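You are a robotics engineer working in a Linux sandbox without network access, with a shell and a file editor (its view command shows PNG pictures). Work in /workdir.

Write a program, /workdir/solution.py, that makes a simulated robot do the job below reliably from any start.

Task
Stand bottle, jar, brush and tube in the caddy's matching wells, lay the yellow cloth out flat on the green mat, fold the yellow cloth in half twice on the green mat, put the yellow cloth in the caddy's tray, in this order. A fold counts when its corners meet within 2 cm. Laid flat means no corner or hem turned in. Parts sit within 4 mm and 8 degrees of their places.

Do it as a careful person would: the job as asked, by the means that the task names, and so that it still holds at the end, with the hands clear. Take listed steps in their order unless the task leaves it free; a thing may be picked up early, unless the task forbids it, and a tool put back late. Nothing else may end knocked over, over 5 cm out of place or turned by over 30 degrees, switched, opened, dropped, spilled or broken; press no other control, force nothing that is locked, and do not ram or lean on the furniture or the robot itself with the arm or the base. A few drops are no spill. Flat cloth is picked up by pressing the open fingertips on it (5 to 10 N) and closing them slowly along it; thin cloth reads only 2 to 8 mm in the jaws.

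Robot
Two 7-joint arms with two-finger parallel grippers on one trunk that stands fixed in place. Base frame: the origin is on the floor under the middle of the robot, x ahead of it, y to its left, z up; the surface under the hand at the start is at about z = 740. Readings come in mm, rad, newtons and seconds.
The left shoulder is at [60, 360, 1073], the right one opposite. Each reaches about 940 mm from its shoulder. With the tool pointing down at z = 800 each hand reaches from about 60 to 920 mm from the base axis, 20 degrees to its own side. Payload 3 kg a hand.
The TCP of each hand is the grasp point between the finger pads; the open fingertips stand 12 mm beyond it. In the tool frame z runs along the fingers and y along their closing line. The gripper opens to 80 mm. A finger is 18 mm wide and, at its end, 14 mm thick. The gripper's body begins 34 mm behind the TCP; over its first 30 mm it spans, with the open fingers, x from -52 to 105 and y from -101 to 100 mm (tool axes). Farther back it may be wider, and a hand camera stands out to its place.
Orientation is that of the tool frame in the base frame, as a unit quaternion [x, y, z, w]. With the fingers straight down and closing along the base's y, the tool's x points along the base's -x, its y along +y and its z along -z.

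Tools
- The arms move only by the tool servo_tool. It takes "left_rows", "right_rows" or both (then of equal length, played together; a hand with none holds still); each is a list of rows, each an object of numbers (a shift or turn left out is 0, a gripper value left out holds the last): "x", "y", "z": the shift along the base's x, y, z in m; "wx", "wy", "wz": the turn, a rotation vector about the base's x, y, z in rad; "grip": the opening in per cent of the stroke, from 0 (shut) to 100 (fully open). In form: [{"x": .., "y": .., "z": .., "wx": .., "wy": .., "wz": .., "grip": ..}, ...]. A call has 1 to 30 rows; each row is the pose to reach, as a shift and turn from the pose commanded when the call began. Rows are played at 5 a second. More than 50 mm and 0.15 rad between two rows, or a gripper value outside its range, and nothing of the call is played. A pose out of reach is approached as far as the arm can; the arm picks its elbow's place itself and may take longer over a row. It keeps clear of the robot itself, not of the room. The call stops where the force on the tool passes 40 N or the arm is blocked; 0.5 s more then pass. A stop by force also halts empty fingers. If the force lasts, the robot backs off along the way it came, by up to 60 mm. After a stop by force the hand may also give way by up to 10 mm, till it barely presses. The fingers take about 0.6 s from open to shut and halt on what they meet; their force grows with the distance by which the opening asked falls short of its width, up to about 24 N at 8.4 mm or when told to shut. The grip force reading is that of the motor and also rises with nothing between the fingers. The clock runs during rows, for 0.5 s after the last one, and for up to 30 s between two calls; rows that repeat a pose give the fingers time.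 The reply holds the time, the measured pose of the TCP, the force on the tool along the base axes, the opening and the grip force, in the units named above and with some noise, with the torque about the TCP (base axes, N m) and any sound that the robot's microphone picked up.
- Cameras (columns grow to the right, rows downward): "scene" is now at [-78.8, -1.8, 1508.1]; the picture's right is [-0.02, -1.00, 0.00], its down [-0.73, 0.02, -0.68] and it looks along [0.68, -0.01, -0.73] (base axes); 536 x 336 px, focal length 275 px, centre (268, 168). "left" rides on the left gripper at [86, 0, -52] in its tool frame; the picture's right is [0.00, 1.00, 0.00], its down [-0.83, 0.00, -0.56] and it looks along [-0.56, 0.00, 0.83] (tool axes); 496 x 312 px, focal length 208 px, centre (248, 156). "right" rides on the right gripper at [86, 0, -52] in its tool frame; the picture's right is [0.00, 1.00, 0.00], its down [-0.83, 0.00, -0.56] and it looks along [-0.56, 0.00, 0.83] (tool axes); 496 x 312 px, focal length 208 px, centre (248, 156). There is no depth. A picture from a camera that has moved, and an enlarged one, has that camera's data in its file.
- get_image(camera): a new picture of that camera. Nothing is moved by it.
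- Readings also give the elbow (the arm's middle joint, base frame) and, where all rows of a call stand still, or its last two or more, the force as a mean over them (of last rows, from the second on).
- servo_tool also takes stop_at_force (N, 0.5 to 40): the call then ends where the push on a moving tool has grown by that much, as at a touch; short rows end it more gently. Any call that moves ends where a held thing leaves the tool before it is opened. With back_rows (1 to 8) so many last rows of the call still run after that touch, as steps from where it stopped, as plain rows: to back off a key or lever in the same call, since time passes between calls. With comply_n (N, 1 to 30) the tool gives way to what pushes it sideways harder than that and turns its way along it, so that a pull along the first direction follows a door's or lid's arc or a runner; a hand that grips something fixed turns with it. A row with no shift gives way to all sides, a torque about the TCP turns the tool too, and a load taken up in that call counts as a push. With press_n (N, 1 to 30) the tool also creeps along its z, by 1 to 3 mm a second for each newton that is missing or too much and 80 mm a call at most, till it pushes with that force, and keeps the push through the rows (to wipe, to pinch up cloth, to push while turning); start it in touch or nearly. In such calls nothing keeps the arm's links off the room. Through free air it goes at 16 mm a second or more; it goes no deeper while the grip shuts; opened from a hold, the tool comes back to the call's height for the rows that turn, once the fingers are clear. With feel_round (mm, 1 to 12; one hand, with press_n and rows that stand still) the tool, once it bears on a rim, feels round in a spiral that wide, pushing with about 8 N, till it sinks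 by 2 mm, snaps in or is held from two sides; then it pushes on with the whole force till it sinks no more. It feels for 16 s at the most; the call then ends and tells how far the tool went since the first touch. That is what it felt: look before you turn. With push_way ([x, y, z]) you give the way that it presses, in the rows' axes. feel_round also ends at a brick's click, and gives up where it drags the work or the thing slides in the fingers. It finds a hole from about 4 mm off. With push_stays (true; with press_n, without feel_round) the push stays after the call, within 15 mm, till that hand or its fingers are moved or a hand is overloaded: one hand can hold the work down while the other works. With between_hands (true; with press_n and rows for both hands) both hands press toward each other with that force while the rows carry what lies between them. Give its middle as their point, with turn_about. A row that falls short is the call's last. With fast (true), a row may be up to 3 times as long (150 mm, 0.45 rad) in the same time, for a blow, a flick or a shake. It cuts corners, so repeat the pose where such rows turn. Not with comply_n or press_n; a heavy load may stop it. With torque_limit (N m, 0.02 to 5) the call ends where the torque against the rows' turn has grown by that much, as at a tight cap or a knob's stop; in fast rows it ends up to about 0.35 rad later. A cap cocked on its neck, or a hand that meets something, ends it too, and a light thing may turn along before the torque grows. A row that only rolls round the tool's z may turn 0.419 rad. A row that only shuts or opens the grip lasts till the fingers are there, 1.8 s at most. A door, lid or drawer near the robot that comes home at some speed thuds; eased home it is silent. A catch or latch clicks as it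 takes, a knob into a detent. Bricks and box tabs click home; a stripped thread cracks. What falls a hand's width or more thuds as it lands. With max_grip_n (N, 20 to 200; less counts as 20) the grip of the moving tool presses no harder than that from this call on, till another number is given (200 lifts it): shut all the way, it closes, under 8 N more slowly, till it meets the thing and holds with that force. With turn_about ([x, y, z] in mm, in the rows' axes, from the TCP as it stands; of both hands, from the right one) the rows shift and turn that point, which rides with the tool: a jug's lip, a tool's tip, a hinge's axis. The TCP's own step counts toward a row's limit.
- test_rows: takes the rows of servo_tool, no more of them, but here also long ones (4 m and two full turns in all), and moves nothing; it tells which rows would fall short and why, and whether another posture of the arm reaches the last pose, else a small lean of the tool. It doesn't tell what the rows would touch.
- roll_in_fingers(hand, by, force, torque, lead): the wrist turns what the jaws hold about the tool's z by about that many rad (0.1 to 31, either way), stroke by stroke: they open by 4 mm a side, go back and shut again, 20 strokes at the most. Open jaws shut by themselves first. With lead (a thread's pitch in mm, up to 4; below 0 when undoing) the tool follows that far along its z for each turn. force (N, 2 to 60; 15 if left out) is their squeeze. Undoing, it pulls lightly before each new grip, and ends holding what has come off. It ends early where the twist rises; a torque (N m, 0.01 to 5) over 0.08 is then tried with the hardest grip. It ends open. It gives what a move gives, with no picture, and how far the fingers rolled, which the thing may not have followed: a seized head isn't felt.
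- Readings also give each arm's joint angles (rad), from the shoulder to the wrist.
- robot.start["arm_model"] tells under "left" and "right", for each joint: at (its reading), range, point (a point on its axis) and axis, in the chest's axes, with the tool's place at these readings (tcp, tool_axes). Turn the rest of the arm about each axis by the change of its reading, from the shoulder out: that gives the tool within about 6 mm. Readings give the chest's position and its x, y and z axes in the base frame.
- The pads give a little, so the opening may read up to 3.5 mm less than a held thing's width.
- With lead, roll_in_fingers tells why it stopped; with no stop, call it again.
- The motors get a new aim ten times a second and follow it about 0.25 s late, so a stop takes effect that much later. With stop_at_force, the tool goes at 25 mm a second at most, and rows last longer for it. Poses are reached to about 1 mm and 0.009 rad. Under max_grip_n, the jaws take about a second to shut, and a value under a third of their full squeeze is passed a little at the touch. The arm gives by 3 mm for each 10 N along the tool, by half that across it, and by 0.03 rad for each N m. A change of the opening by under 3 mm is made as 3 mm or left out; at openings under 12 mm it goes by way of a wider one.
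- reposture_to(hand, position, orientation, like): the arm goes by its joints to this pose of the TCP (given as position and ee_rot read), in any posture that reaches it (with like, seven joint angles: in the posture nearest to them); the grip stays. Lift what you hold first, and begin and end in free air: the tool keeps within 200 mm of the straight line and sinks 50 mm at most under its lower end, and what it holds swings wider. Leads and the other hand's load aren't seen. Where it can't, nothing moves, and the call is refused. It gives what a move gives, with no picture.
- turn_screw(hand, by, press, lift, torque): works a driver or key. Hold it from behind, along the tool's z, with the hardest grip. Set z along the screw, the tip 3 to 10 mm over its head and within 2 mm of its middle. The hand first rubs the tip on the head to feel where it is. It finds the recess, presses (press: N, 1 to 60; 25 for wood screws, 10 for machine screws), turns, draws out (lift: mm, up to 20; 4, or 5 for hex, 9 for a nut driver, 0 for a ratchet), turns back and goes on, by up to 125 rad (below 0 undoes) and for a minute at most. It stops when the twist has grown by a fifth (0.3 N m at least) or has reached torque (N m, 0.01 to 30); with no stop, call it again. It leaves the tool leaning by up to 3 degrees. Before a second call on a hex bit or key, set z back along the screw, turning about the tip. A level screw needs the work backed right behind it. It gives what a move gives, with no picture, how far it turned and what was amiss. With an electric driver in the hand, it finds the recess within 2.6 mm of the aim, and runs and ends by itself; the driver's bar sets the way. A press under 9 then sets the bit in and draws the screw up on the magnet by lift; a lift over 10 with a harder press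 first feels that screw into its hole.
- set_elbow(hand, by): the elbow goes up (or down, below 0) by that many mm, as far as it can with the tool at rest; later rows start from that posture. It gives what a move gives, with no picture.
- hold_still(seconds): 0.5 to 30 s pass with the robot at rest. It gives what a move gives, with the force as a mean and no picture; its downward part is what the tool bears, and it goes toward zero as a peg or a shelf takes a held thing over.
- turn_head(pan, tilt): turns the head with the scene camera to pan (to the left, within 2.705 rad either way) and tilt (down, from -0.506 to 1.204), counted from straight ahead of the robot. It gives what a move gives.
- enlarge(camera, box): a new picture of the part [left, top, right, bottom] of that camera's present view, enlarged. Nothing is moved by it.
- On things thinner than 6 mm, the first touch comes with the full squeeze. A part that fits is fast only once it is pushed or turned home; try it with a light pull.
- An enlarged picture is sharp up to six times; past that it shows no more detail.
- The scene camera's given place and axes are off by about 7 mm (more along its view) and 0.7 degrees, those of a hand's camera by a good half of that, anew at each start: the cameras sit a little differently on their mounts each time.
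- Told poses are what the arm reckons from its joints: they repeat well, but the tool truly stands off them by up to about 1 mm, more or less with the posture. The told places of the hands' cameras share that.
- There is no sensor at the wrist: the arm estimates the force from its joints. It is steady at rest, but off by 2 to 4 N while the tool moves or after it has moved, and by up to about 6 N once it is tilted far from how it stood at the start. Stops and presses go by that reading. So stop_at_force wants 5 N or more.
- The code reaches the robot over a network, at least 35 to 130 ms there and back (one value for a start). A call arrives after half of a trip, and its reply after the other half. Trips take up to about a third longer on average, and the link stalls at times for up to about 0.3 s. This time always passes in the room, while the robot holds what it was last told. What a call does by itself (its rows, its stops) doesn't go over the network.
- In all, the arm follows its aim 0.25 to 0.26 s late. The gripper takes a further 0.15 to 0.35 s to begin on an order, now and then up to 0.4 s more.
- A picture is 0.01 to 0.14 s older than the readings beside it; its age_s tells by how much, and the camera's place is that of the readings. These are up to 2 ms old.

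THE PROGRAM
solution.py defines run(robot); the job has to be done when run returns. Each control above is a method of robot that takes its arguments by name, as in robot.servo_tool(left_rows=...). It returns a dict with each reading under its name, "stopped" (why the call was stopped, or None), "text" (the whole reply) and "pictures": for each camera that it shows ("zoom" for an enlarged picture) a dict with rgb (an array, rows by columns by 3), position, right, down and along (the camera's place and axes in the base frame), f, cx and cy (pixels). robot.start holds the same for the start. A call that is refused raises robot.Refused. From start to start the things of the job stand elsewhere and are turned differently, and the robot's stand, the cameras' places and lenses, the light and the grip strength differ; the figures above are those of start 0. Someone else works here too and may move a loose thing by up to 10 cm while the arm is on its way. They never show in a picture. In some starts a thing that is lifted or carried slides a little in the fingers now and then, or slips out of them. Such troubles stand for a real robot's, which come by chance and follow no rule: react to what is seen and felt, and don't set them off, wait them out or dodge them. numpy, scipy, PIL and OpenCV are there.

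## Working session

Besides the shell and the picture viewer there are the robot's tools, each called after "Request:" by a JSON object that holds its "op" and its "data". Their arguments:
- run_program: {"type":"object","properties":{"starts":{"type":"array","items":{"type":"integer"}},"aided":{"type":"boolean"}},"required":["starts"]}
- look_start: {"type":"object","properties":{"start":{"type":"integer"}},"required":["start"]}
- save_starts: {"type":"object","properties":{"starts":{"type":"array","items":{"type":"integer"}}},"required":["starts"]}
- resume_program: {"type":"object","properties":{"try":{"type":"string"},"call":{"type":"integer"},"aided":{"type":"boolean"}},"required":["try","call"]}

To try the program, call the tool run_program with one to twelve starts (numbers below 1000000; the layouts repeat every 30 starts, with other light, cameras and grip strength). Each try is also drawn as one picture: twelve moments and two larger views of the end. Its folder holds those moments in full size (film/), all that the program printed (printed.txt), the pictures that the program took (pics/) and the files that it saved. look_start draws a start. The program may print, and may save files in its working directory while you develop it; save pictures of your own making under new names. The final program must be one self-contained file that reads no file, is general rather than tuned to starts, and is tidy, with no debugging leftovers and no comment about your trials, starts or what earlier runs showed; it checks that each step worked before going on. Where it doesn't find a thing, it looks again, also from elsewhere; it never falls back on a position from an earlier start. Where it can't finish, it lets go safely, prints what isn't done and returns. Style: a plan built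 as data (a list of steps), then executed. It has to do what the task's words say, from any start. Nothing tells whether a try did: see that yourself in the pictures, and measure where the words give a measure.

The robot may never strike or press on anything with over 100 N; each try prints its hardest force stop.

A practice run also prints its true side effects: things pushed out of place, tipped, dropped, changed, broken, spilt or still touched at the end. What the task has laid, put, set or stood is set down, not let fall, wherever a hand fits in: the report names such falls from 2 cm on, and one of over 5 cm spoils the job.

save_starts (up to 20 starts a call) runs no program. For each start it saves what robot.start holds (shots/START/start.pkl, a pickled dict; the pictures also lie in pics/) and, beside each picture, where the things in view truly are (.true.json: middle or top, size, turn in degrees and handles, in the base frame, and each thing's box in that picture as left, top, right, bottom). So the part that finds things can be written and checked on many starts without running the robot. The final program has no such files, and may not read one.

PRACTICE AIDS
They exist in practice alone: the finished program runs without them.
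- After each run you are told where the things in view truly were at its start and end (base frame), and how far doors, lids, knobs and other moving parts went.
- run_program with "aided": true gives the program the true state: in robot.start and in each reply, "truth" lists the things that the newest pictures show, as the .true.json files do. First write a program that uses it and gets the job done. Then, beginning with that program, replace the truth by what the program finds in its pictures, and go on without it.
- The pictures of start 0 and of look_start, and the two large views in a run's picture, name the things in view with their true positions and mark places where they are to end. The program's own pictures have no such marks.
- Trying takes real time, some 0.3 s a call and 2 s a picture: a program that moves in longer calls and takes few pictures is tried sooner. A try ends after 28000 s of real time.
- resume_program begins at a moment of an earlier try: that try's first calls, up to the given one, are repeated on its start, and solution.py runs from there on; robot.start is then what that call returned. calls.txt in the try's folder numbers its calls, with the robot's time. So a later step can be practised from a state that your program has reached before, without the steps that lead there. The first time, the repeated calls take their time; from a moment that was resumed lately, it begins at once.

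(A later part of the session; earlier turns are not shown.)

Request:
{"op": "run_program", "data": {"starts": [0,1,2,3,4,5,7,8,9,10,12,17], "aided": true}}

```text
start 0: the program ran to its end; ended at 383 s after 295 calls; force stops 0; side effects: none; picture: runs/023_start0/film.png
truly, at the start (base frame, mm): alcohol bottle middle [477.0, 152.0, 788.0], turned -45.0 degrees; flux jar middle [481.0, 7.0, 765.0], turned -45.0 degrees; dusting brush middle [407.0, 74.0, 783.0], turned -45.0 degrees; swab tube middle [548.0, 81.0, 778.0], turned -45.0 degrees; yellow cloth middle [819.0, -204.0, 758.0], its own corners [[892.0, -138.0, 741.0], [866.0, -225.0, 741.0], [788.0, -258.0, 744.0], [729.0, -131.0, 741.0]], 21% lying open; caddy's tray top [481.0, 78.0, 744.0], turned -45.0 degrees; cleaning caddy middle [506.0, 103.0, 751.0], turned -45.0 degrees
truly, at the end (base frame, mm): alcohol bottle middle [467.0, 176.0, 788.0], turned -54.0 degrees; flux jar middle [428.0, 35.0, 765.0], turned 16.0 degrees; dusting brush middle [407.0, 74.0, 783.0], turned -45.0 degrees; yellow cloth middle [496.0, 61.0, 757.0], its own corners [[518.0, -34.0, 771.0], [530.0, -34.0, 770.0], [490.0, -25.0, 757.0], [517.0, -16.0, 753.0]], 23% lying open; green mat top [827.0, -191.0, 740.0], turned -45.0 degrees; caddy's tray top [481.0, 78.0, 744.0], turned -45.0 degrees; cleaning caddy middle [506.0, 103.0, 751.0], turned -45.0 degrees
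Not done: lay the cloth out flat on the mat; fold the cloth in half; fold the cloth in half again; put the cloth in the tray

start 1: the program ran to its end; ended at 437 s after 293 calls; force stops 0; side effects: none; picture: runs/023_start1/film.png
truly, at the start (base frame, mm): alcohol bottle middle [477.0, 223.0, 788.0], turned -45.0 degrees; flux jar middle [481.0, 78.0, 765.0], turned -45.0 degrees; dusting brush middle [407.0, 145.0, 783.0], turned -45.0 degrees; swab tube middle [548.0, 152.0, 778.0], turned -45.0 degrees; yellow cloth middle [819.0, -133.0, 758.0], its own corners [[892.0, -68.0, 741.0], [866.0, -154.0, 741.0], [788.0, -187.0, 744.0], [729.0, -60.0, 741.0]], 21% lying open; green mat top [827.0, -120.0, 740.0], turned -45.0 degrees; caddy's tray top [481.0, 148.0, 744.0], turned -45.0 degrees; cleaning caddy middle [506.0, 173.0, 751.0], turned -45.0 degrees
truly, at the end (base frame, mm): alcohol bottle middle [477.0, 223.0, 788.0], turned -45.0 degrees; flux jar middle [481.0, 78.0, 765.0], turned -45.0 degrees; dusting brush middle [407.0, 145.0, 783.0], turned -45.0 degrees; swab tube middle [548.0, 152.0, 778.0], turned -45.0 degrees; yellow cloth middle [712.0, -10.0, 749.0], its own corners [[770.0, 154.0, 749.0], [712.0, 96.0, 743.0], [709.0, -184.0, 754.0], [592.0, -39.0, 741.0]], 50% lying open; green mat top [827.0, -120.0, 740.0], turned -45.0 degrees; caddy's tray top [481.0, 148.0, 744.0], turned -45.0 degrees; cleaning caddy middle [506.0, 173.0, 751.0], turned -45.0 degrees
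Not done: lay the cloth out flat on the mat; fold the cloth in half; fold the cloth in half again; put the cloth in the tray

start 2: the program ran to its end; ended at 410 s after 234 calls; force stops 0; side effects: none; picture: runs/023_start2/film.png
truly, at the start (base frame, mm): alcohol bottle middle [477.0, 152.0, 788.0], turned -45.0 degrees; flux jar middle [481.0, 7.0, 765.0], turned -45.0 degrees; dusting brush middle [407.0, 74.0, 783.0], turned -45.0 degrees; swab tube middle [548.0, 81.0, 778.0], turned -45.0 degrees; yellow cloth middle [819.0, -204.0, 758.0], its own corners [[892.0, -138.0, 741.0], [866.0, -225.0, 741.0], [788.0, -258.0, 744.0], [729.0, -131.0, 741.0]], 21% lying open; green mat top [827.0, -191.0, 740.0], turned -45.0 degrees; caddy's tray top [481.0, 78.0, 744.0], turned -45.0 degrees; cleaning caddy middle [506.0, 103.0, 751.0], turned -45.0 degrees
truly, at the end (base frame, mm): alcohol bottle middle [477.0, 152.0, 788.0], turned -45.0 degrees; flux jar middle [481.0, 7.0, 765.0], turned -45.0 degrees; dusting brush middle [407.0, 74.0, 783.0], turned -45.0 degrees; swab tube middle [548.0, 81.0, 778.0], turned -45.0 degrees; yellow cloth middle [626.0, -12.0, 758.0], its own corners [[728.0, -12.0, 742.0], [614.0, -74.0, 748.0], [711.0, -19.0, 748.0], [644.0, 27.0, 741.0]], 19% lying open; green mat top [827.0, -191.0, 740.0], turned -45.0 degrees; caddy's tray top [481.0, 78.0, 744.0], turned -45.0 degrees; cleaning caddy middle [506.0, 103.0, 751.0], turned -45.0 degrees
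Not done: lay the cloth out flat on the mat; fold the cloth in half; fold the cloth in half again; put the cloth in the tray

start 3: the program ran to its end; ended at 388 s after 242 calls; force stops 0; side effects: none; picture: runs/023_start3/film.png
truly, at the start (base frame, mm): alcohol bottle middle [442.0, 187.0, 788.0], turned -45.0 degrees; flux jar middle [445.0, 42.0, 765.0], turned -45.0 degrees; dusting brush middle [371.0, 110.0, 783.0], turned -45.0 degrees; swab tube middle [513.0, 117.0, 778.0], turned -45.0 degrees; yellow cloth middle [784.0, -168.0, 758.0], its own corners [[857.0, -103.0, 741.0], [831.0, -190.0, 741.0], [752.0, -223.0, 744.0], [694.0, -95.0, 741.0]], 21% lying open; green mat top [792.0, -156.0, 740.0], turned -45.0 degrees; caddy's tray top [445.0, 113.0, 744.0], turned -45.0 degrees; cleaning caddy middle [470.0, 138.0, 751.0], turned -45.0 degrees
truly, at the end (base frame, mm): alcohol bottle middle [442.0, 187.0, 788.0], turned -45.0 degrees; flux jar middle [445.0, 42.0, 765.0], turned -45.0 degrees; dusting brush middle [371.0, 110.0, 783.0], turned -45.0 degrees; swab tube middle [513.0, 117.0, 778.0], turned -45.0 degrees; yellow cloth middle [778.0, -15.0, 753.0], its own corners [[677.0, 83.0, 745.0], [703.0, 54.0, 741.0], [865.0, -114.0, 741.0], [820.0, -118.0, 751.0]], 24% lying open; green mat top [792.0, -156.0, 740.0], turned -45.0 degrees; caddy's tray top [445.0, 113.0, 744.0], turned -45.0 degrees; cleaning caddy middle [470.0, 138.0, 751.0], turned -45.0 degrees
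Not done: lay the cloth out flat on the mat; fold the cloth in half; fold the cloth in half again; put the cloth in the tray

start 4: the program ran to its end; ended at 384 s after 255 calls; force stops 0; side effects: none; picture: runs/023_start4/film.png
truly, at the start (base frame, mm): alcohol bottle middle [477.0, 152.0, 788.0], turned -45.0 degrees; flux jar middle [481.0, 7.0, 765.0], turned -45.0 degrees; dusting brush middle [407.0, 74.0, 783.0], turned -45.0 degrees; swab tube middle [548.0, 81.0, 778.0], turned -45.0 degrees; yellow cloth middle [819.0, -204.0, 758.0], its own corners [[892.0, -138.0, 741.0], [866.0, -225.0, 741.0], [788.0, -258.0, 744.0], [729.0, -131.0, 741.0]], 21% lying open; green mat top [827.0, -191.0, 740.0], turned -45.0 degrees; caddy's tray top [481.0, 78.0, 744.0], turned -45.0 degrees; cleaning caddy middle [506.0, 103.0, 751.0], turned -45.0 degrees
truly, at the end (base frame, mm): alcohol bottle middle [477.0, 152.0, 788.0], turned -45.0 degrees; flux jar middle [481.0, 7.0, 765.0], turned -45.0 degrees; dusting brush middle [407.0, 74.0, 783.0], turned -45.0 degrees; swab tube middle [548.0, 81.0, 778.0], turned -45.0 degrees; yellow cloth middle [704.0, -120.0, 747.0], its own corners [[720.0, 74.0, 761.0], [525.0, -124.0, 746.0], [736.0, -318.0, 741.0], [784.0, -41.0, 741.0]], 69% lying open; green mat top [827.0, -191.0, 740.0], turned -45.0 degrees; caddy's tray top [481.0, 78.0, 744.0], turned -45.0 degrees; cleaning caddy middle [506.0, 103.0, 751.0], turned -45.0 degrees
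Not done: lay the cloth out flat on the mat; fold the cloth in half; fold the cloth in half again; put the cloth in the tray

start 5: the program ran to its end; ended at 390 s after 260 calls; force stops 0; side effects: none; picture: runs/023_start5/film.png
truly, at the start (base frame, mm): alcohol bottle middle [477.0, 152.0, 788.0], turned -45.0 degrees; flux jar middle [481.0, 7.0, 765.0], turned -45.0 degrees; dusting brush middle [407.0, 74.0, 783.0], turned -45.0 degrees; swab tube middle [548.0, 81.0, 778.0], turned -45.0 degrees; yellow cloth middle [819.0, -204.0, 758.0], its own corners [[892.0, -138.0, 741.0], [866.0, -225.0, 741.0], [788.0, -258.0, 744.0], [729.0, -131.0, 741.0]], 21% lying open; green mat top [827.0, -191.0, 740.0], turned -45.0 degrees; caddy's tray top [481.0, 78.0, 744.0], turned -45.0 degrees; cleaning caddy middle [506.0, 103.0, 751.0], turned -45.0 degrees
truly, at the end (base frame, mm): alcohol bottle middle [477.0, 152.0, 788.0], turned -45.0 degrees; flux jar middle [481.0, 7.0, 765.0], turned -45.0 degrees; dusting brush middle [407.0, 74.0, 783.0], turned -45.0 degrees; swab tube middle [548.0, 81.0, 778.0], turned -45.0 degrees; yellow cloth middle [690.0, -74.0, 747.0], its own corners [[618.0, -96.0, 763.0], [784.0, -244.0, 743.0], [525.0, -103.0, 746.0], [723.0, 49.0, 744.0]], 50% lying open; green mat top [827.0, -191.0, 740.0], turned -45.0 degrees; caddy's tray top [481.0, 78.0, 744.0], turned -45.0 degrees; cleaning caddy middle [506.0, 103.0, 751.0], turned -45.0 degrees
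Not done: lay the cloth out flat on the mat; fold the cloth in half; fold the cloth in half again; put the cloth in the tray

start 7: the program ran to its end; ended at 393 s after 256 calls; force stops 0; side effects: none; picture: runs/023_start7/film.png
truly, at the start (base frame, mm): alcohol bottle middle [477.0, 223.0, 788.0], turned -45.0 degrees; flux jar middle [481.0, 78.0, 765.0], turned -45.0 degrees; dusting brush middle [407.0, 145.0, 783.0], turned -45.0 degrees; swab tube middle [548.0, 152.0, 778.0], turned -45.0 degrees; yellow cloth middle [819.0, -133.0, 758.0], its own corners [[892.0, -68.0, 741.0], [866.0, -154.0, 741.0], [788.0, -187.0, 744.0], [729.0, -60.0, 741.0]], 21% lying open; green mat top [827.0, -120.0, 740.0], turned -45.0 degrees; caddy's tray top [481.0, 148.0, 744.0], turned -45.0 degrees; cleaning caddy middle [506.0, 173.0, 751.0], turned -45.0 degrees
truly, at the end (base frame, mm): alcohol bottle middle [476.0, 237.0, 788.0], turned -53.0 degrees; flux jar middle [416.0, 113.0, 765.0], turned -7.0 degrees; dusting brush middle [404.0, 147.0, 783.0], turned -49.0 degrees; swab tube middle [522.0, 211.0, 755.0], turned -156.0 degrees; yellow cloth middle [484.0, 127.0, 755.0], its own corners [[513.0, 12.0, 763.0], [498.0, 16.0, 756.0], [461.0, 53.0, 754.0], [508.0, 70.0, 749.0]], 26% lying open; green mat top [827.0, -120.0, 740.0], turned -45.0 degrees; caddy's tray top [481.0, 149.0, 744.0], turned -45.0 degrees; cleaning caddy middle [506.0, 173.0, 751.0], turned -45.0 degrees
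Not done: lay the cloth out flat on the mat; fold the cloth in half; fold the cloth in half again; put the cloth in the tray

start 8: the program ran to its end; ended at 386 s after 231 calls; force stops 0; side effects: none; picture: runs/023_start8/film.png
truly, at the start (base frame, mm): alcohol bottle middle [442.0, 258.0, 788.0], turned -45.0 degrees; flux jar middle [445.0, 113.0, 765.0], turned -45.0 degrees; dusting brush middle [371.0, 180.0, 783.0], turned -45.0 degrees; swab tube middle [513.0, 187.0, 778.0], turned -45.0 degrees; yellow cloth middle [784.0, -98.0, 758.0], its own corners [[857.0, -32.0, 741.0], [831.0, -119.0, 741.0], [752.0, -152.0, 744.0], [694.0, -24.0, 741.0]], 21% lying open; green mat top [792.0, -85.0, 740.0], turned -45.0 degrees; caddy's tray top [445.0, 184.0, 744.0], turned -45.0 degrees; cleaning caddy middle [470.0, 209.0, 751.0], turned -45.0 degrees
truly, at the end (base frame, mm): alcohol bottle middle [442.0, 258.0, 788.0], turned -45.0 degrees; flux jar middle [445.0, 113.0, 765.0], turned -45.0 degrees; dusting brush middle [371.0, 180.0, 783.0], turned -45.0 degrees; swab tube middle [513.0, 187.0, 778.0], turned -45.0 degrees; yellow cloth middle [772.0, 76.0, 752.0], its own corners [[694.0, 110.0, 742.0], [660.0, 158.0, 758.0], [824.0, -69.0, 755.0], [843.0, 1.0, 741.0]], 28% lying open; green mat top [792.0, -85.0, 740.0], turned -45.0 degrees; caddy's tray top [445.0, 184.0, 744.0], turned -45.0 degrees; cleaning caddy middle [470.0, 209.0, 751.0], turned -45.0 degrees
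Not done: lay the cloth out flat on the mat; fold the cloth in half; fold the cloth in half again; put the cloth in the tray

start 9: the program ran to its end; ended at 389 s after 229 calls; force stops 0; side effects: none; picture: runs/023_start9/film.png
truly, at the start (base frame, mm): alcohol bottle middle [477.0, 152.0, 788.0], turned -45.0 degrees; flux jar middle [481.0, 7.0, 765.0], turned -45.0 degrees; dusting brush middle [407.0, 74.0, 783.0], turned -45.0 degrees; swab tube middle [548.0, 81.0, 778.0], turned -45.0 degrees; yellow cloth middle [819.0, -204.0, 758.0], its own corners [[892.0, -138.0, 741.0], [866.0, -225.0, 741.0], [788.0, -258.0, 744.0], [729.0, -131.0, 741.0]], 21% lying open; green mat top [827.0, -191.0, 740.0], turned -45.0 degrees; caddy's tray top [481.0, 78.0, 744.0], turned -45.0 degrees; cleaning caddy middle [506.0, 103.0, 751.0], turned -45.0 degrees
truly, at the end (base frame, mm): alcohol bottle middle [477.0, 152.0, 788.0], turned -45.0 degrees; flux jar middle [481.0, 7.0, 765.0], turned -45.0 degrees; dusting brush middle [407.0, 74.0, 783.0], turned -45.0 degrees; swab tube middle [548.0, 81.0, 778.0], turned -45.0 degrees; yellow cloth middle [660.0, 24.0, 758.0], its own corners [[660.0, -4.0, 741.0], [718.0, 0.0, 741.0], [650.0, -63.0, 745.0], [671.0, 70.0, 749.0]], 18% lying open; green mat top [827.0, -191.0, 740.0], turned -45.0 degrees; caddy's tray top [481.0, 78.0, 744.0], turned -45.0 degrees; cleaning caddy middle [506.0, 103.0, 751.0], turned -45.0 degrees
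Not done: lay the cloth out flat on the mat; fold the cloth in half; fold the cloth in half again; put the cloth in the tray

start 10: the program ran to its end; ended at 435 s after 247 calls; force stops 0; side effects: none; picture: runs/023_start10/film.png
truly, at the start (base frame, mm): alcohol bottle middle [477.0, 152.0, 788.0], turned -45.0 degrees; flux jar middle [481.0, 7.0, 765.0], turned -45.0 degrees; dusting brush middle [407.0, 74.0, 783.0], turned -45.0 degrees; swab tube middle [548.0, 81.0, 778.0], turned -45.0 degrees; yellow cloth middle [819.0, -204.0, 758.0], its own corners [[892.0, -138.0, 741.0], [866.0, -225.0, 741.0], [788.0, -258.0, 744.0], [729.0, -131.0, 741.0]], 21% lying open; green mat top [827.0, -191.0, 740.0], turned -45.0 degrees; caddy's tray top [481.0, 78.0, 744.0], turned -45.0 degrees; cleaning caddy middle [506.0, 103.0, 751.0], turned -45.0 degrees
truly, at the end (base frame, mm): alcohol bottle middle [477.0, 152.0, 788.0], turned -45.0 degrees; flux jar middle [481.0, 7.0, 765.0], turned -45.0 degrees; dusting brush middle [407.0, 74.0, 783.0], turned -45.0 degrees; swab tube middle [548.0, 81.0, 778.0], turned -45.0 degrees; yellow cloth middle [676.0, -17.0, 755.0], its own corners [[714.0, -83.0, 754.0], [632.0, -62.0, 741.0], [716.0, -2.0, 741.0], [718.0, -10.0, 741.0]], 20% lying open; green mat top [827.0, -191.0, 740.0], turned -45.0 degrees; caddy's tray top [481.0, 78.0, 744.0], turned -45.0 degrees; cleaning caddy middle [506.0, 103.0, 751.0], turned -45.0 degrees
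Not done: lay the cloth out flat on the mat; fold the cloth in half; fold the cloth in half again; put the cloth in the tray

start 12: the program ran to its end; ended at 408 s after 263 calls; force stops 0; side effects: none; picture: runs/023_start12/film.png
truly, at the start (base frame, mm): alcohol bottle middle [477.0, 152.0, 788.0], turned -45.0 degrees; flux jar middle [481.0, 7.0, 765.0], turned -45.0 degrees; dusting brush middle [407.0, 74.0, 783.0], turned -45.0 degrees; swab tube middle [548.0, 81.0, 778.0], turned -45.0 degrees; yellow cloth middle [819.0, -204.0, 758.0], its own corners [[892.0, -138.0, 741.0], [866.0, -225.0, 741.0], [788.0, -258.0, 744.0], [729.0, -131.0, 741.0]], 21% lying open; green mat top [827.0, -191.0, 740.0], turned -45.0 degrees; caddy's tray top [481.0, 78.0, 744.0], turned -45.0 degrees; cleaning caddy middle [506.0, 103.0, 751.0], turned -45.0 degrees
truly, at the end (base frame, mm): alcohol bottle middle [477.0, 152.0, 788.0], turned -45.0 degrees; flux jar middle [481.0, 7.0, 765.0], turned -45.0 degrees; dusting brush middle [407.0, 74.0, 783.0], turned -45.0 degrees; swab tube middle [548.0, 81.0, 778.0], turned -45.0 degrees; yellow cloth middle [713.0, -129.0, 744.0], its own corners [[735.0, 75.0, 743.0], [523.0, -124.0, 746.0], [713.0, -336.0, 752.0], [758.0, -107.0, 741.0]], 80% lying open; green mat top [827.0, -191.0, 740.0], turned -45.0 degrees; caddy's tray top [481.0, 78.0, 744.0], turned -45.0 degrees; cleaning caddy middle [506.0, 103.0, 751.0], turned -45.0 degrees
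Not done: lay the cloth out flat on the mat; fold the cloth in half; fold the cloth in half again; put the cloth in the tray

start 17: the program ran to its end; ended at 422 s after 259 calls; force stops 0; side effects: none; picture: runs/023_start17/film.png
truly, at the start (base frame, mm): alcohol bottle middle [407.0, 223.0, 788.0], turned -45.0 degrees; flux jar middle [410.0, 78.0, 765.0], turned -45.0 degrees; dusting brush middle [336.0, 145.0, 783.0], turned -45.0 degrees; swab tube middle [477.0, 152.0, 778.0], turned -45.0 degrees; yellow cloth middle [749.0, -133.0, 758.0], its own corners [[822.0, -68.0, 741.0], [795.0, -154.0, 741.0], [717.0, -187.0, 744.0], [659.0, -60.0, 741.0]], 21% lying open; green mat top [757.0, -120.0, 740.0], turned -45.0 degrees; caddy's tray top [410.0, 148.0, 744.0], turned -45.0 degrees; cleaning caddy middle [435.0, 173.0, 751.0], turned -45.0 degrees
truly, at the end (base frame, mm): alcohol bottle middle [407.0, 223.0, 788.0], turned -45.0 degrees; flux jar middle [410.0, 78.0, 765.0], turned -45.0 degrees; dusting brush middle [336.0, 145.0, 783.0], turned -45.0 degrees; swab tube middle [477.0, 152.0, 778.0], turned -45.0 degrees; yellow cloth middle [637.0, -60.0, 755.0], its own corners [[618.0, 4.0, 741.0], [559.0, -72.0, 743.0], [648.0, 46.0, 743.0], [647.0, 10.0, 748.0]], 18% lying open; green mat top [757.0, -120.0, 740.0], turned -45.0 degrees; caddy's tray top [410.0, 148.0, 744.0], turned -45.0 degrees; cleaning caddy middle [435.0, 173.0, 751.0], turned -45.0 degrees
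Not done: lay the cloth out flat on the mat; fold the cloth in half; fold the cloth in half again; put the cloth in the tray
```

```bash
cd /workdir; python dev/sum.py 023
```

```text
== start0
   o0.21#9 SPREAD R2.0 L2.4 s302 R2.2 s186 o0.51#22 | 110 
   NEAR L2.0 R2.4 s245 o0.93#29 st8 g[6,2,5,7] t[9,2,6,12] a820 | DONE 149 flat
   L2.4 R2.4 o0.5#36 m[7,11] [304,144,290,146] st9 g[8,5,1,3] | DONE 185 FOLD1
   R2.8 o0.26#42 m[9,15,17,23,25,36] [153,156,160,155] st8 g[3,5,4,2] | DONE 216 FOLD2
   R2.8 o0.23#47 m[12,25,28,29,33,43] [150,174,148,151] st43 g[44,17,14,6] | 245 
   o0.23#49 m[12,25,28,29,33,43] [138,177,173,158] st31 g[35,10,23,7] | 250 
   o0.23#51 m[12,25,28,29,33,43] [141,176,170,160] st33 g[37,11,21,7] | 253 
   o0.23#53 m[12,25,28,29,33,43] [137,177,173,160] st32 g[34,10,22,7] | 254 
   SPREAD | 254 the cloth could not be pinched up [lay_out,find_an_edge,take_hem]
   o0.23#55 m[12,25,28,29,33,43] [142,177,170,158] st33 g[40,10,22,7] | 259 
   SPREAD | 259 the cloth could not be pinched up [lay_out,find_an_edge,take_hem]
   o0.23#57 m[12,25,28,29,33,43] [140,176,171,160] st33 g[37,10,22,7] | 264 
   SPREAD | 264 the cloth could not be pinched up [lay_out,find_an_edge,take_hem]
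   o0.23#59 m[12,25,28,29,33,43] [141,177,171,159] st33 g[39,10,22,8] | 269 
   SPREAD | 269 the cloth could not be pinched up [lay_out,find_an_edge,take_hem]
   o0.23#61 m[12,25,28,29,33,43] [144,176,169,160] st33 g[40,10,22,7] | 275 
   SPREAD | 275 the cloth could not be pinched up [lay_out,find_an_edge,take_hem]
   o0.23#63 m[12,25,28,29,33,43] [144,177,169,158] st32 g[40,10,21,7] | 280 
   SPREAD | 280 the cloth could not be pinched up [lay_out,find_an_edge,take_hem]
   o0.23#65 m[12,25,28,29,33,43] [140,176,171,158] st31 g[38,10,21,7] | 285 
   SPREAD | 285 the cloth could not be pinched up [lay_out,find_an_edge,take_hem]
   o0.23#67 m[12,25,28,29,33,43] [142,177,171,159] st33 g[40,10,23,7] | 290 
   SPREAD | 290 the cloth could not be pinched up [lay_out,find_an_edge,take_hem]
   o0.23#69 m[12,25,28,29,33,43] [139,176,171,160] st32 g[36,10,22,7] | 295 
   SPREAD | 295 the cloth could not be pinched up [lay_out,find_an_edge,take_hem]
   o0.23#71 m[12,25,28,29,33,43] [139,176,172,159] st32 g[36,10,22,7] | 301 
   SPREAD | 301 the cloth could not be pinched up [lay_out,find_an_edge,take_hem]
   o0.23#73 m[12,25,28,29,33,43] [140,176,171,160] st33 g[35,10,21,7] | 307 
   SPREAD | 307 the cloth could not be pinched up [lay_out,find_an_edge,take_hem]
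   o0.23#75 m[12,25,28,29,33,43] [139,178,172,158] st32 g[38,10,23,7] | 312 
   SPREAD | 312 the cloth could not be pinched up [lay_out,find_an_edge,take_hem]
   o0.23#77 m[12,25,28,29,33,43] [142,176,169,160] st33 g[37,11,21,7] | 318 
   SPREAD | 318 the cloth could not be pinched up [lay_out,find_an_edge,take_hem]
   o0.23#79 m[12,25,28,29,33,43] [138,177,172,159] st32 g[35,10,22,7] | 323 
   SPREAD | 323 the cloth could not be pinched up [lay_out,find_an_edge,take_hem]
   o0.23#81 m[12,25,28,29,33,43] [140,177,171,158] st31 g[38,11,22,7] | 329 
   SPREAD | 329 the cloth could not be pinched up [lay_out,find_an_edge,take_hem]
   o0.23#83 m[12,25,28,29,33,43] [140,177,171,159] st32 g[37,11,21,7] | 335 
   SPREAD | 335 the cloth could not be pinched up [lay_out,find_an_edge,take_hem]
   o0.23#85 m[12,25,28,29,33,43] [141,177,171,159] st32 g[39,10,23,7] | 341 
   SPREAD | 341 the cloth could not be pinched up [lay_out,find_an_edge,take_hem]
   o0.23#87 m[12,25,28,29,33,43] [140,177,171,159] st32 g[38,10,22,7] | 347 
   SPREAD | 347 the cloth could not be pinched up [lay_out,find_an_edge,take_hem]
   o0.23#89 m[12,25,28,29,33,43] [141,177,170,158] st32 g[39,10,22,7] | 352 
   SPREAD | 352 the cloth could not be pinched up [lay_out,find_an_edge,take_hem]
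   o0.23#91 m[12,25,28,29,33,43] [140,178,171,159] st32 g[37,9,23,7] | 358 
   SPREAD | 358 the cloth could not be pinched up [lay_out,find_an_edge,take_hem]
   o0.23#93 m[12,25,28,29,33,43] [142,178,171,158] st33 g[40,10,23,7] | 363 
   SPREAD | 363 the cloth could not be pinched up [lay_out,find_an_edge,take_hem]
   o0.23#95 m[12,25,28,29,33,43] [140,177,171,159] st32 g[38,10,23,7] | 369 
   SPREAD | 369 the cloth could not be pinched up [lay_out,find_an_edge,take_hem]
   o0.23#97 m[12,25,28,29,33,43] [139,177,171,159] st33 g[37,10,21,7] | 375 
   SPREAD | 375 the cloth could not be pinched up [lay_out,find_an_edge,take_hem]
   o0.23#99 m[12,25,28,29,33,43] [137,176,172,160] st33 g[34,10,22,7] | 380 
== start1
   o0.21#9 SPREAD R1.8 L2.4 s311 Rx Rx R2.2 s205 o0.68#26 | 136 
   NEAR L2.2 R2.4 s238 o0.96#33 st11 g[2,6,4,2] t[12,7,6,7] a843 | DONE 175 flat
   L2.4 R2.4 o0.5#40 m[6,8] [296,148,299,146] st7 g[3,3,2,1] | DONE 210 FOLD1
   R2.2 o0.26#46 | 241 
   o0.26#48 | 242 
   o0.26#50 | 244 
   SPREAD R2.2 L2.6 s342 Rx R2.0 s226 o0.75#65 | 344 
   SPREAD R1.8 L6.8 s286 R2.0 s233 o0.5#78 | 434 
== start2
   o0.21#9 SPREAD R2.0 L2.3 s275 R2.0 s244 o0.45#22 | 116 
   SPREAD R2.6 L1.4 s348 R2.3 | 191 stopped in row 9 (left hand): the held thing left the tool; the comman [lay_out,trail_side,hang]
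   o0.21#33 | 209 
   SPREAD R2.3 L2.3 s272 R2.0 s270 o0.8#46 st37 g[15,38,41,0] t[16,55,126,6] a702 | 308 
   TURN L2.3 Rx R2.3 s231 o0.65#55 | 360 
   SPREAD R1.7 | 382 an arm fell short of its aim [lay_out,find_an_edge,trail_lowest_corner]
   o0.19#58 | 408 
== start3
   o0.21#9 SPREAD R2.6 L2.2 s295 R2.1 s280 o0.64#22 | 117 
   SPREAD R2.4 L2.6 s334 R2.4 s245 o0.68#35 | 214 
   NEAR L2.7 Rx R2.2 s215 | 251 an arm fell short of its aim [lay_out,throw_flat,flick]
   o0.24#43 m[39,46] [256,79,249,111] st19 g[10,23,16,18] | 273 
   SPREAD | 276 an arm fell short of its aim [lay_out,find_an_edge,take_hem]
   o0.24#45 m[39,46] [257,78,248,111] st18 g[10,22,16,18] | 283 
   SPREAD | 286 an arm fell short of its aim [lay_out,find_an_edge,take_hem]
   o0.24#47 m[39,46] [248,79,251,110] st22 g[12,23,12,21] | 291 
   SPREAD | 294 an arm fell short of its aim [lay_out,find_an_edge,take_hem]
   o0.24#49 m[39,46] [241,78,256,111] st22 g[13,22,16,21] | 300 
   SPREAD | 302 an arm fell short of its aim [lay_out,find_an_edge,take_hem]
   o0.24#51 m[39,46] [257,76,248,111] st17 g[12,22,14,18] | 308 
   SPREAD | 310 an arm fell short of its aim [lay_out,find_an_edge,take_hem]
   o0.24#53 m[39,46] [256,78,248,111] st18 g[12,23,15,18] | 316 
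   SPREAD | 319 an arm fell short of its aim [lay_out,find_an_edge,take_hem]
   o0.24#55 m[39,46] [243,78,254,112] st24 g[14,22,14,22] | 324 
   SPREAD | 328 an arm fell short of its aim [lay_out,find_an_edge,take_hem]
   o0.24#57 m[39,46] [241,78,256,111] st23 g[12,21,16,21] | 334 
   SPREAD | 337 an arm fell short of its aim [lay_out,find_an_edge,take_hem]
   o0.24#59 m[39,46] [242,79,254,111] st23 g[13,22,15,21] | 342 
   SPREAD | 345 an arm fell short of its aim [lay_out,find_an_edge,take_hem]
   o0.24#61 m[39,46] [259,79,247,111] st19 g[9,23,15,17] | 350 
   SPREAD | 353 an arm fell short of its aim [lay_out,find_an_edge,take_hem]
   o0.24#63 m[39,46] [242,80,255,111] st22 g[13,22,16,20] | 359 
   SPREAD | 362 an arm fell short of its aim [lay_out,find_an_edge,take_hem]
   o0.24#65 m[39,46] [257,77,247,111] st17 g[11,22,15,18] | 367 
   SPREAD | 370 an arm fell short of its aim [lay_out,find_an_edge,take_hem]
   o0.24#67 m[39,46] [242,79,255,111] st23 g[13,23,15,21] | 376 
   SPREAD | 379 an arm fell short of its aim [lay_out,find_an_edge,take_hem]
   o0.24#69 m[39,46] [254,76,248,112] st18 g[14,22,14,19] | 385 
== start4
   o0.21#9 SPREAD R2.1 L2.3 s312 R2.1 s224 o0.56#22 | 114 
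   SPREAD R2.1 L2.1 s336 R2.5 s194 o0.64#35 | 204 
   NEAR L2.1 R2.1 s241 o0.75#42 | 242 
   NEAR L2.3 Rx R2.1 s238 o0.96#51 st17 g[1,8,13,9] t[4,7,10,16] a856 | 290 
   SIDE L1.9 R2.5 | 304 stopped in row 3 (left hand): the held thing left the tool; the comman [lay_out,throw_flat,hang]
   o0.92#56 st15 g[3,11,12,1] t[14,9,9,11] a818 | 316 
   TURN L2.5 Rx R2.1 s227 o0.69#65 | 365 
   SPREAD | 368 an arm fell short of its aim [lay_out,find_an_edge,take_hem]
   o0.69#67 | 373 
   SPREAD | 376 an arm fell short of its aim [lay_out,find_an_edge,take_hem]
   o0.69#69 | 381 
== start5
   o0.21#9 SPREAD R2.0 L2.6 s288 Rx R2.4 s205 o0.65#24 | 125 
   NEAR Lx R2.5 Lx Lx L2.3 s221 o0.93#37 st30 g[5,1,43,6] t[6,3,80,10] a829 | 197 
   SIDE L2.6 Rx R2.2 s231 o0.95#46 st24 g[10,2,13,34] t[14,4,6,73] a828 | 250 
   TURN L2.5 R2.2 s237 o0.64#53 | 287 
   SPREAD R2.4 Lx L2.8 s316 R1.9 s250 o0.5#68 | 387 
== start7
   o0.21#9 SPREAD R2.4 L3.6 s292 R2.0 s223 o0.67#22 | 116 
   NEAR L2.0 R2.2 s231 o0.91#29 st30 g[0,1,37,8] t[1,19,73,6] a783 | 156 
   SIDE L2.0 R2.1 s247 o0.94#36 st21 g[6,1,10,29] t[11,7,5,45] a810 | 198 
   TURN L2.0 R1.7 s249 o0.77#43 | 238 
   NEAR L2.2 R2.2 s230 o0.95#50 st10 g[1,1,2,1] t[8,1,2,3] a826 | DONE 279 flat
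   L2.2 R2.2 o0.51#57 m[8,12] [302,142,296,146] st8 g[7,4,2,0] | DONE 317 FOLD1
   R2.0 o0.26#63 m[18,20,28,29,46,54] [172,170,138,142] st17 g[6,18,9,8] | DONE 348 FOLD2
   R2.9 o0.26#68 m[17,50,52,55,60,67] [151,142,185,169] st33 g[28,16,1,31] | 381 
   o0.26#70 m[17,50,52,55,60,67] [169,148,189,162] st38 g[33,21,6,26] | 386 
   o0.26#72 m[17,50,52,55,60,67] [169,148,189,162] st37 g[34,21,5,26] | 387 
   o0.26#74 m[17,50,52,55,60,67] [168,148,190,164] st38 g[34,20,6,27] | 389 
== start8
   o0.21#9 SPREAD R1.9 L2.4 s274 R1.9 s241 o0.45#22 | 115 
   SPREAD R1.9 L1.5 s365 R2.2 s253 o0.66#35 | 213 
   SPREAD R2.0 L2.2 s322 Rx R2.4 s240 o0.66#50 | 320 
   NEAR L2.2 R2.2 s230 | 344 an arm fell short of its aim [lay_out,throw_flat,flick]
   o0.28#56 | 365 
   SPREAD | 368 an arm fell short of its aim [lay_out,find_an_edge,take_hem]
   o0.28#58 | 375 
   SPREAD | 378 an arm fell short of its aim [lay_out,find_an_edge,take_hem]
   o0.28#60 | 383 
== start9
   o0.21#9 SPREAD R1.9 L2.3 s314 R1.9 s222 o0.58#22 | 115 
   SPREAD R1.9 L3.4 s259 R2.1 s233 o0.5#35 | 207 
   SPREAD R1.9 L1.7 s350 R2.5 s259 o0.62#48 | 302 
   SPREAD R1.7 | 323 an arm fell short of its aim [lay_out,find_an_edge,trail_lowest_corner]
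   o0.18#51 | 352 
   SPREAD | 355 an arm fell short of its aim [lay_out,find_an_edge,take_hem]
   o0.18#53 | 360 
   SPREAD | 364 an arm fell short of its aim [lay_out,find_an_edge,take_hem]
   o0.18#55 | 369 
   SPREAD | 372 an arm fell short of its aim [lay_out,find_an_edge,take_hem]
   o0.18#57 | 377 
   SPREAD | 380 an arm fell short of its aim [lay_out,find_an_edge,take_hem]
   o0.18#59 | 386 
== start10
   o0.21#9 SPREAD R2.4 Lx | 67 a tip of the cloth lies out of reach [lay_out,find_an_edge,take_tip]
   o0.25#17 | 87 
   SPREAD R2.4 L3.6 s284 R2.2 s231 o0.62#30 | 181 
   SPREAD R1.9 Lx L2.2 s364 R2.4 s184 o0.78#45 | 287 
   TURN L2.2 R2.2 s226 o0.63#52 | 325 
   SPREAD R1.9 | 345 an arm fell short of its aim [lay_out,find_an_edge,trail_lowest_corner]
   o0.22#55 | 371 
   SPREAD R2.9 R1.9 | 404 an arm fell short of its aim [lay_out,find_an_edge,trail_lowest_corner]
   o0.2#59 | 433 
== start12
   o0.21#9 SPREAD R1.9 L2.5 s317 R1.5 s219 o0.59#22 | 114 
   NEAR Lx R2.3 L2.1 s230 o0.97#31 st8 g[11,5,3,1] t[11,5,3,1] a854 | 167 
   TURN Lx R2.3 L2.1 s227 o0.7#40 | 218 
   NEAR L2.1 R1.9 s250 o0.95#47 st10 g[8,12,2,1] t[8,15,5,13] a838 | 259 
   SIDE Lx R2.1 Lx L2.1 s229 o0.95#58 st27 g[6,4,38,1] t[9,3,72,10] a829 | 325 
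   SIDE L2.3 R2.1 s236 o0.94#65 st11 g[4,2,0,13] t[10,5,3,12] a824 | 365 
   TURN L2.1 R2.3 s241 o0.8#72 st45 g[2,2,59,2] t[5,2,139,2] a704 | 405 
== start17
   o0.21#9 SPREAD R2.1 L2.4 s301 R2.1 s254 o0.63#22 | 112 
   SPREAD R2.8 R2.4 Lx L2.1 s330 R2.4 s233 o0.68#38 | 228 
   SPREAD Rx Rx R1.8 | 266 an arm fell short of its aim [lay_out,find_an_edge,trail_lowest_corner]
   o0.22#43 m[11,18,29,59,67,80] [113,126,181,182] st22 g[4,23,2,52] | 291 
   SPREAD R2.8 R3.1 | 322 an arm fell short of its aim [lay_out,find_an_edge,take_hem]
   o0.22#47 m[11,19,24,68,71,84] [108,145,163,177] st19 g[20,24,14,36] | 328 
   SPREAD R3.1 R3.1 R2.8 R2.4 | 399 a tip of the cloth lies out of reach [lay_out,find_an_edge,take_tip]
   o0.18#55 | 419 
```

```bash
cd /workdir && ls && wc -l src/*.py
```

```text
__pycache__
dev
pics
runs
shots
solution.py
src
start0
tmp
  360 src/10_base.py
  193 src/20_see.py
  255 src/30_items.py
  138 src/40_shape.py
  205 src/50_hold.py
  237 src/60_fold.py
   68 src/90_run.py
 1456 total
```

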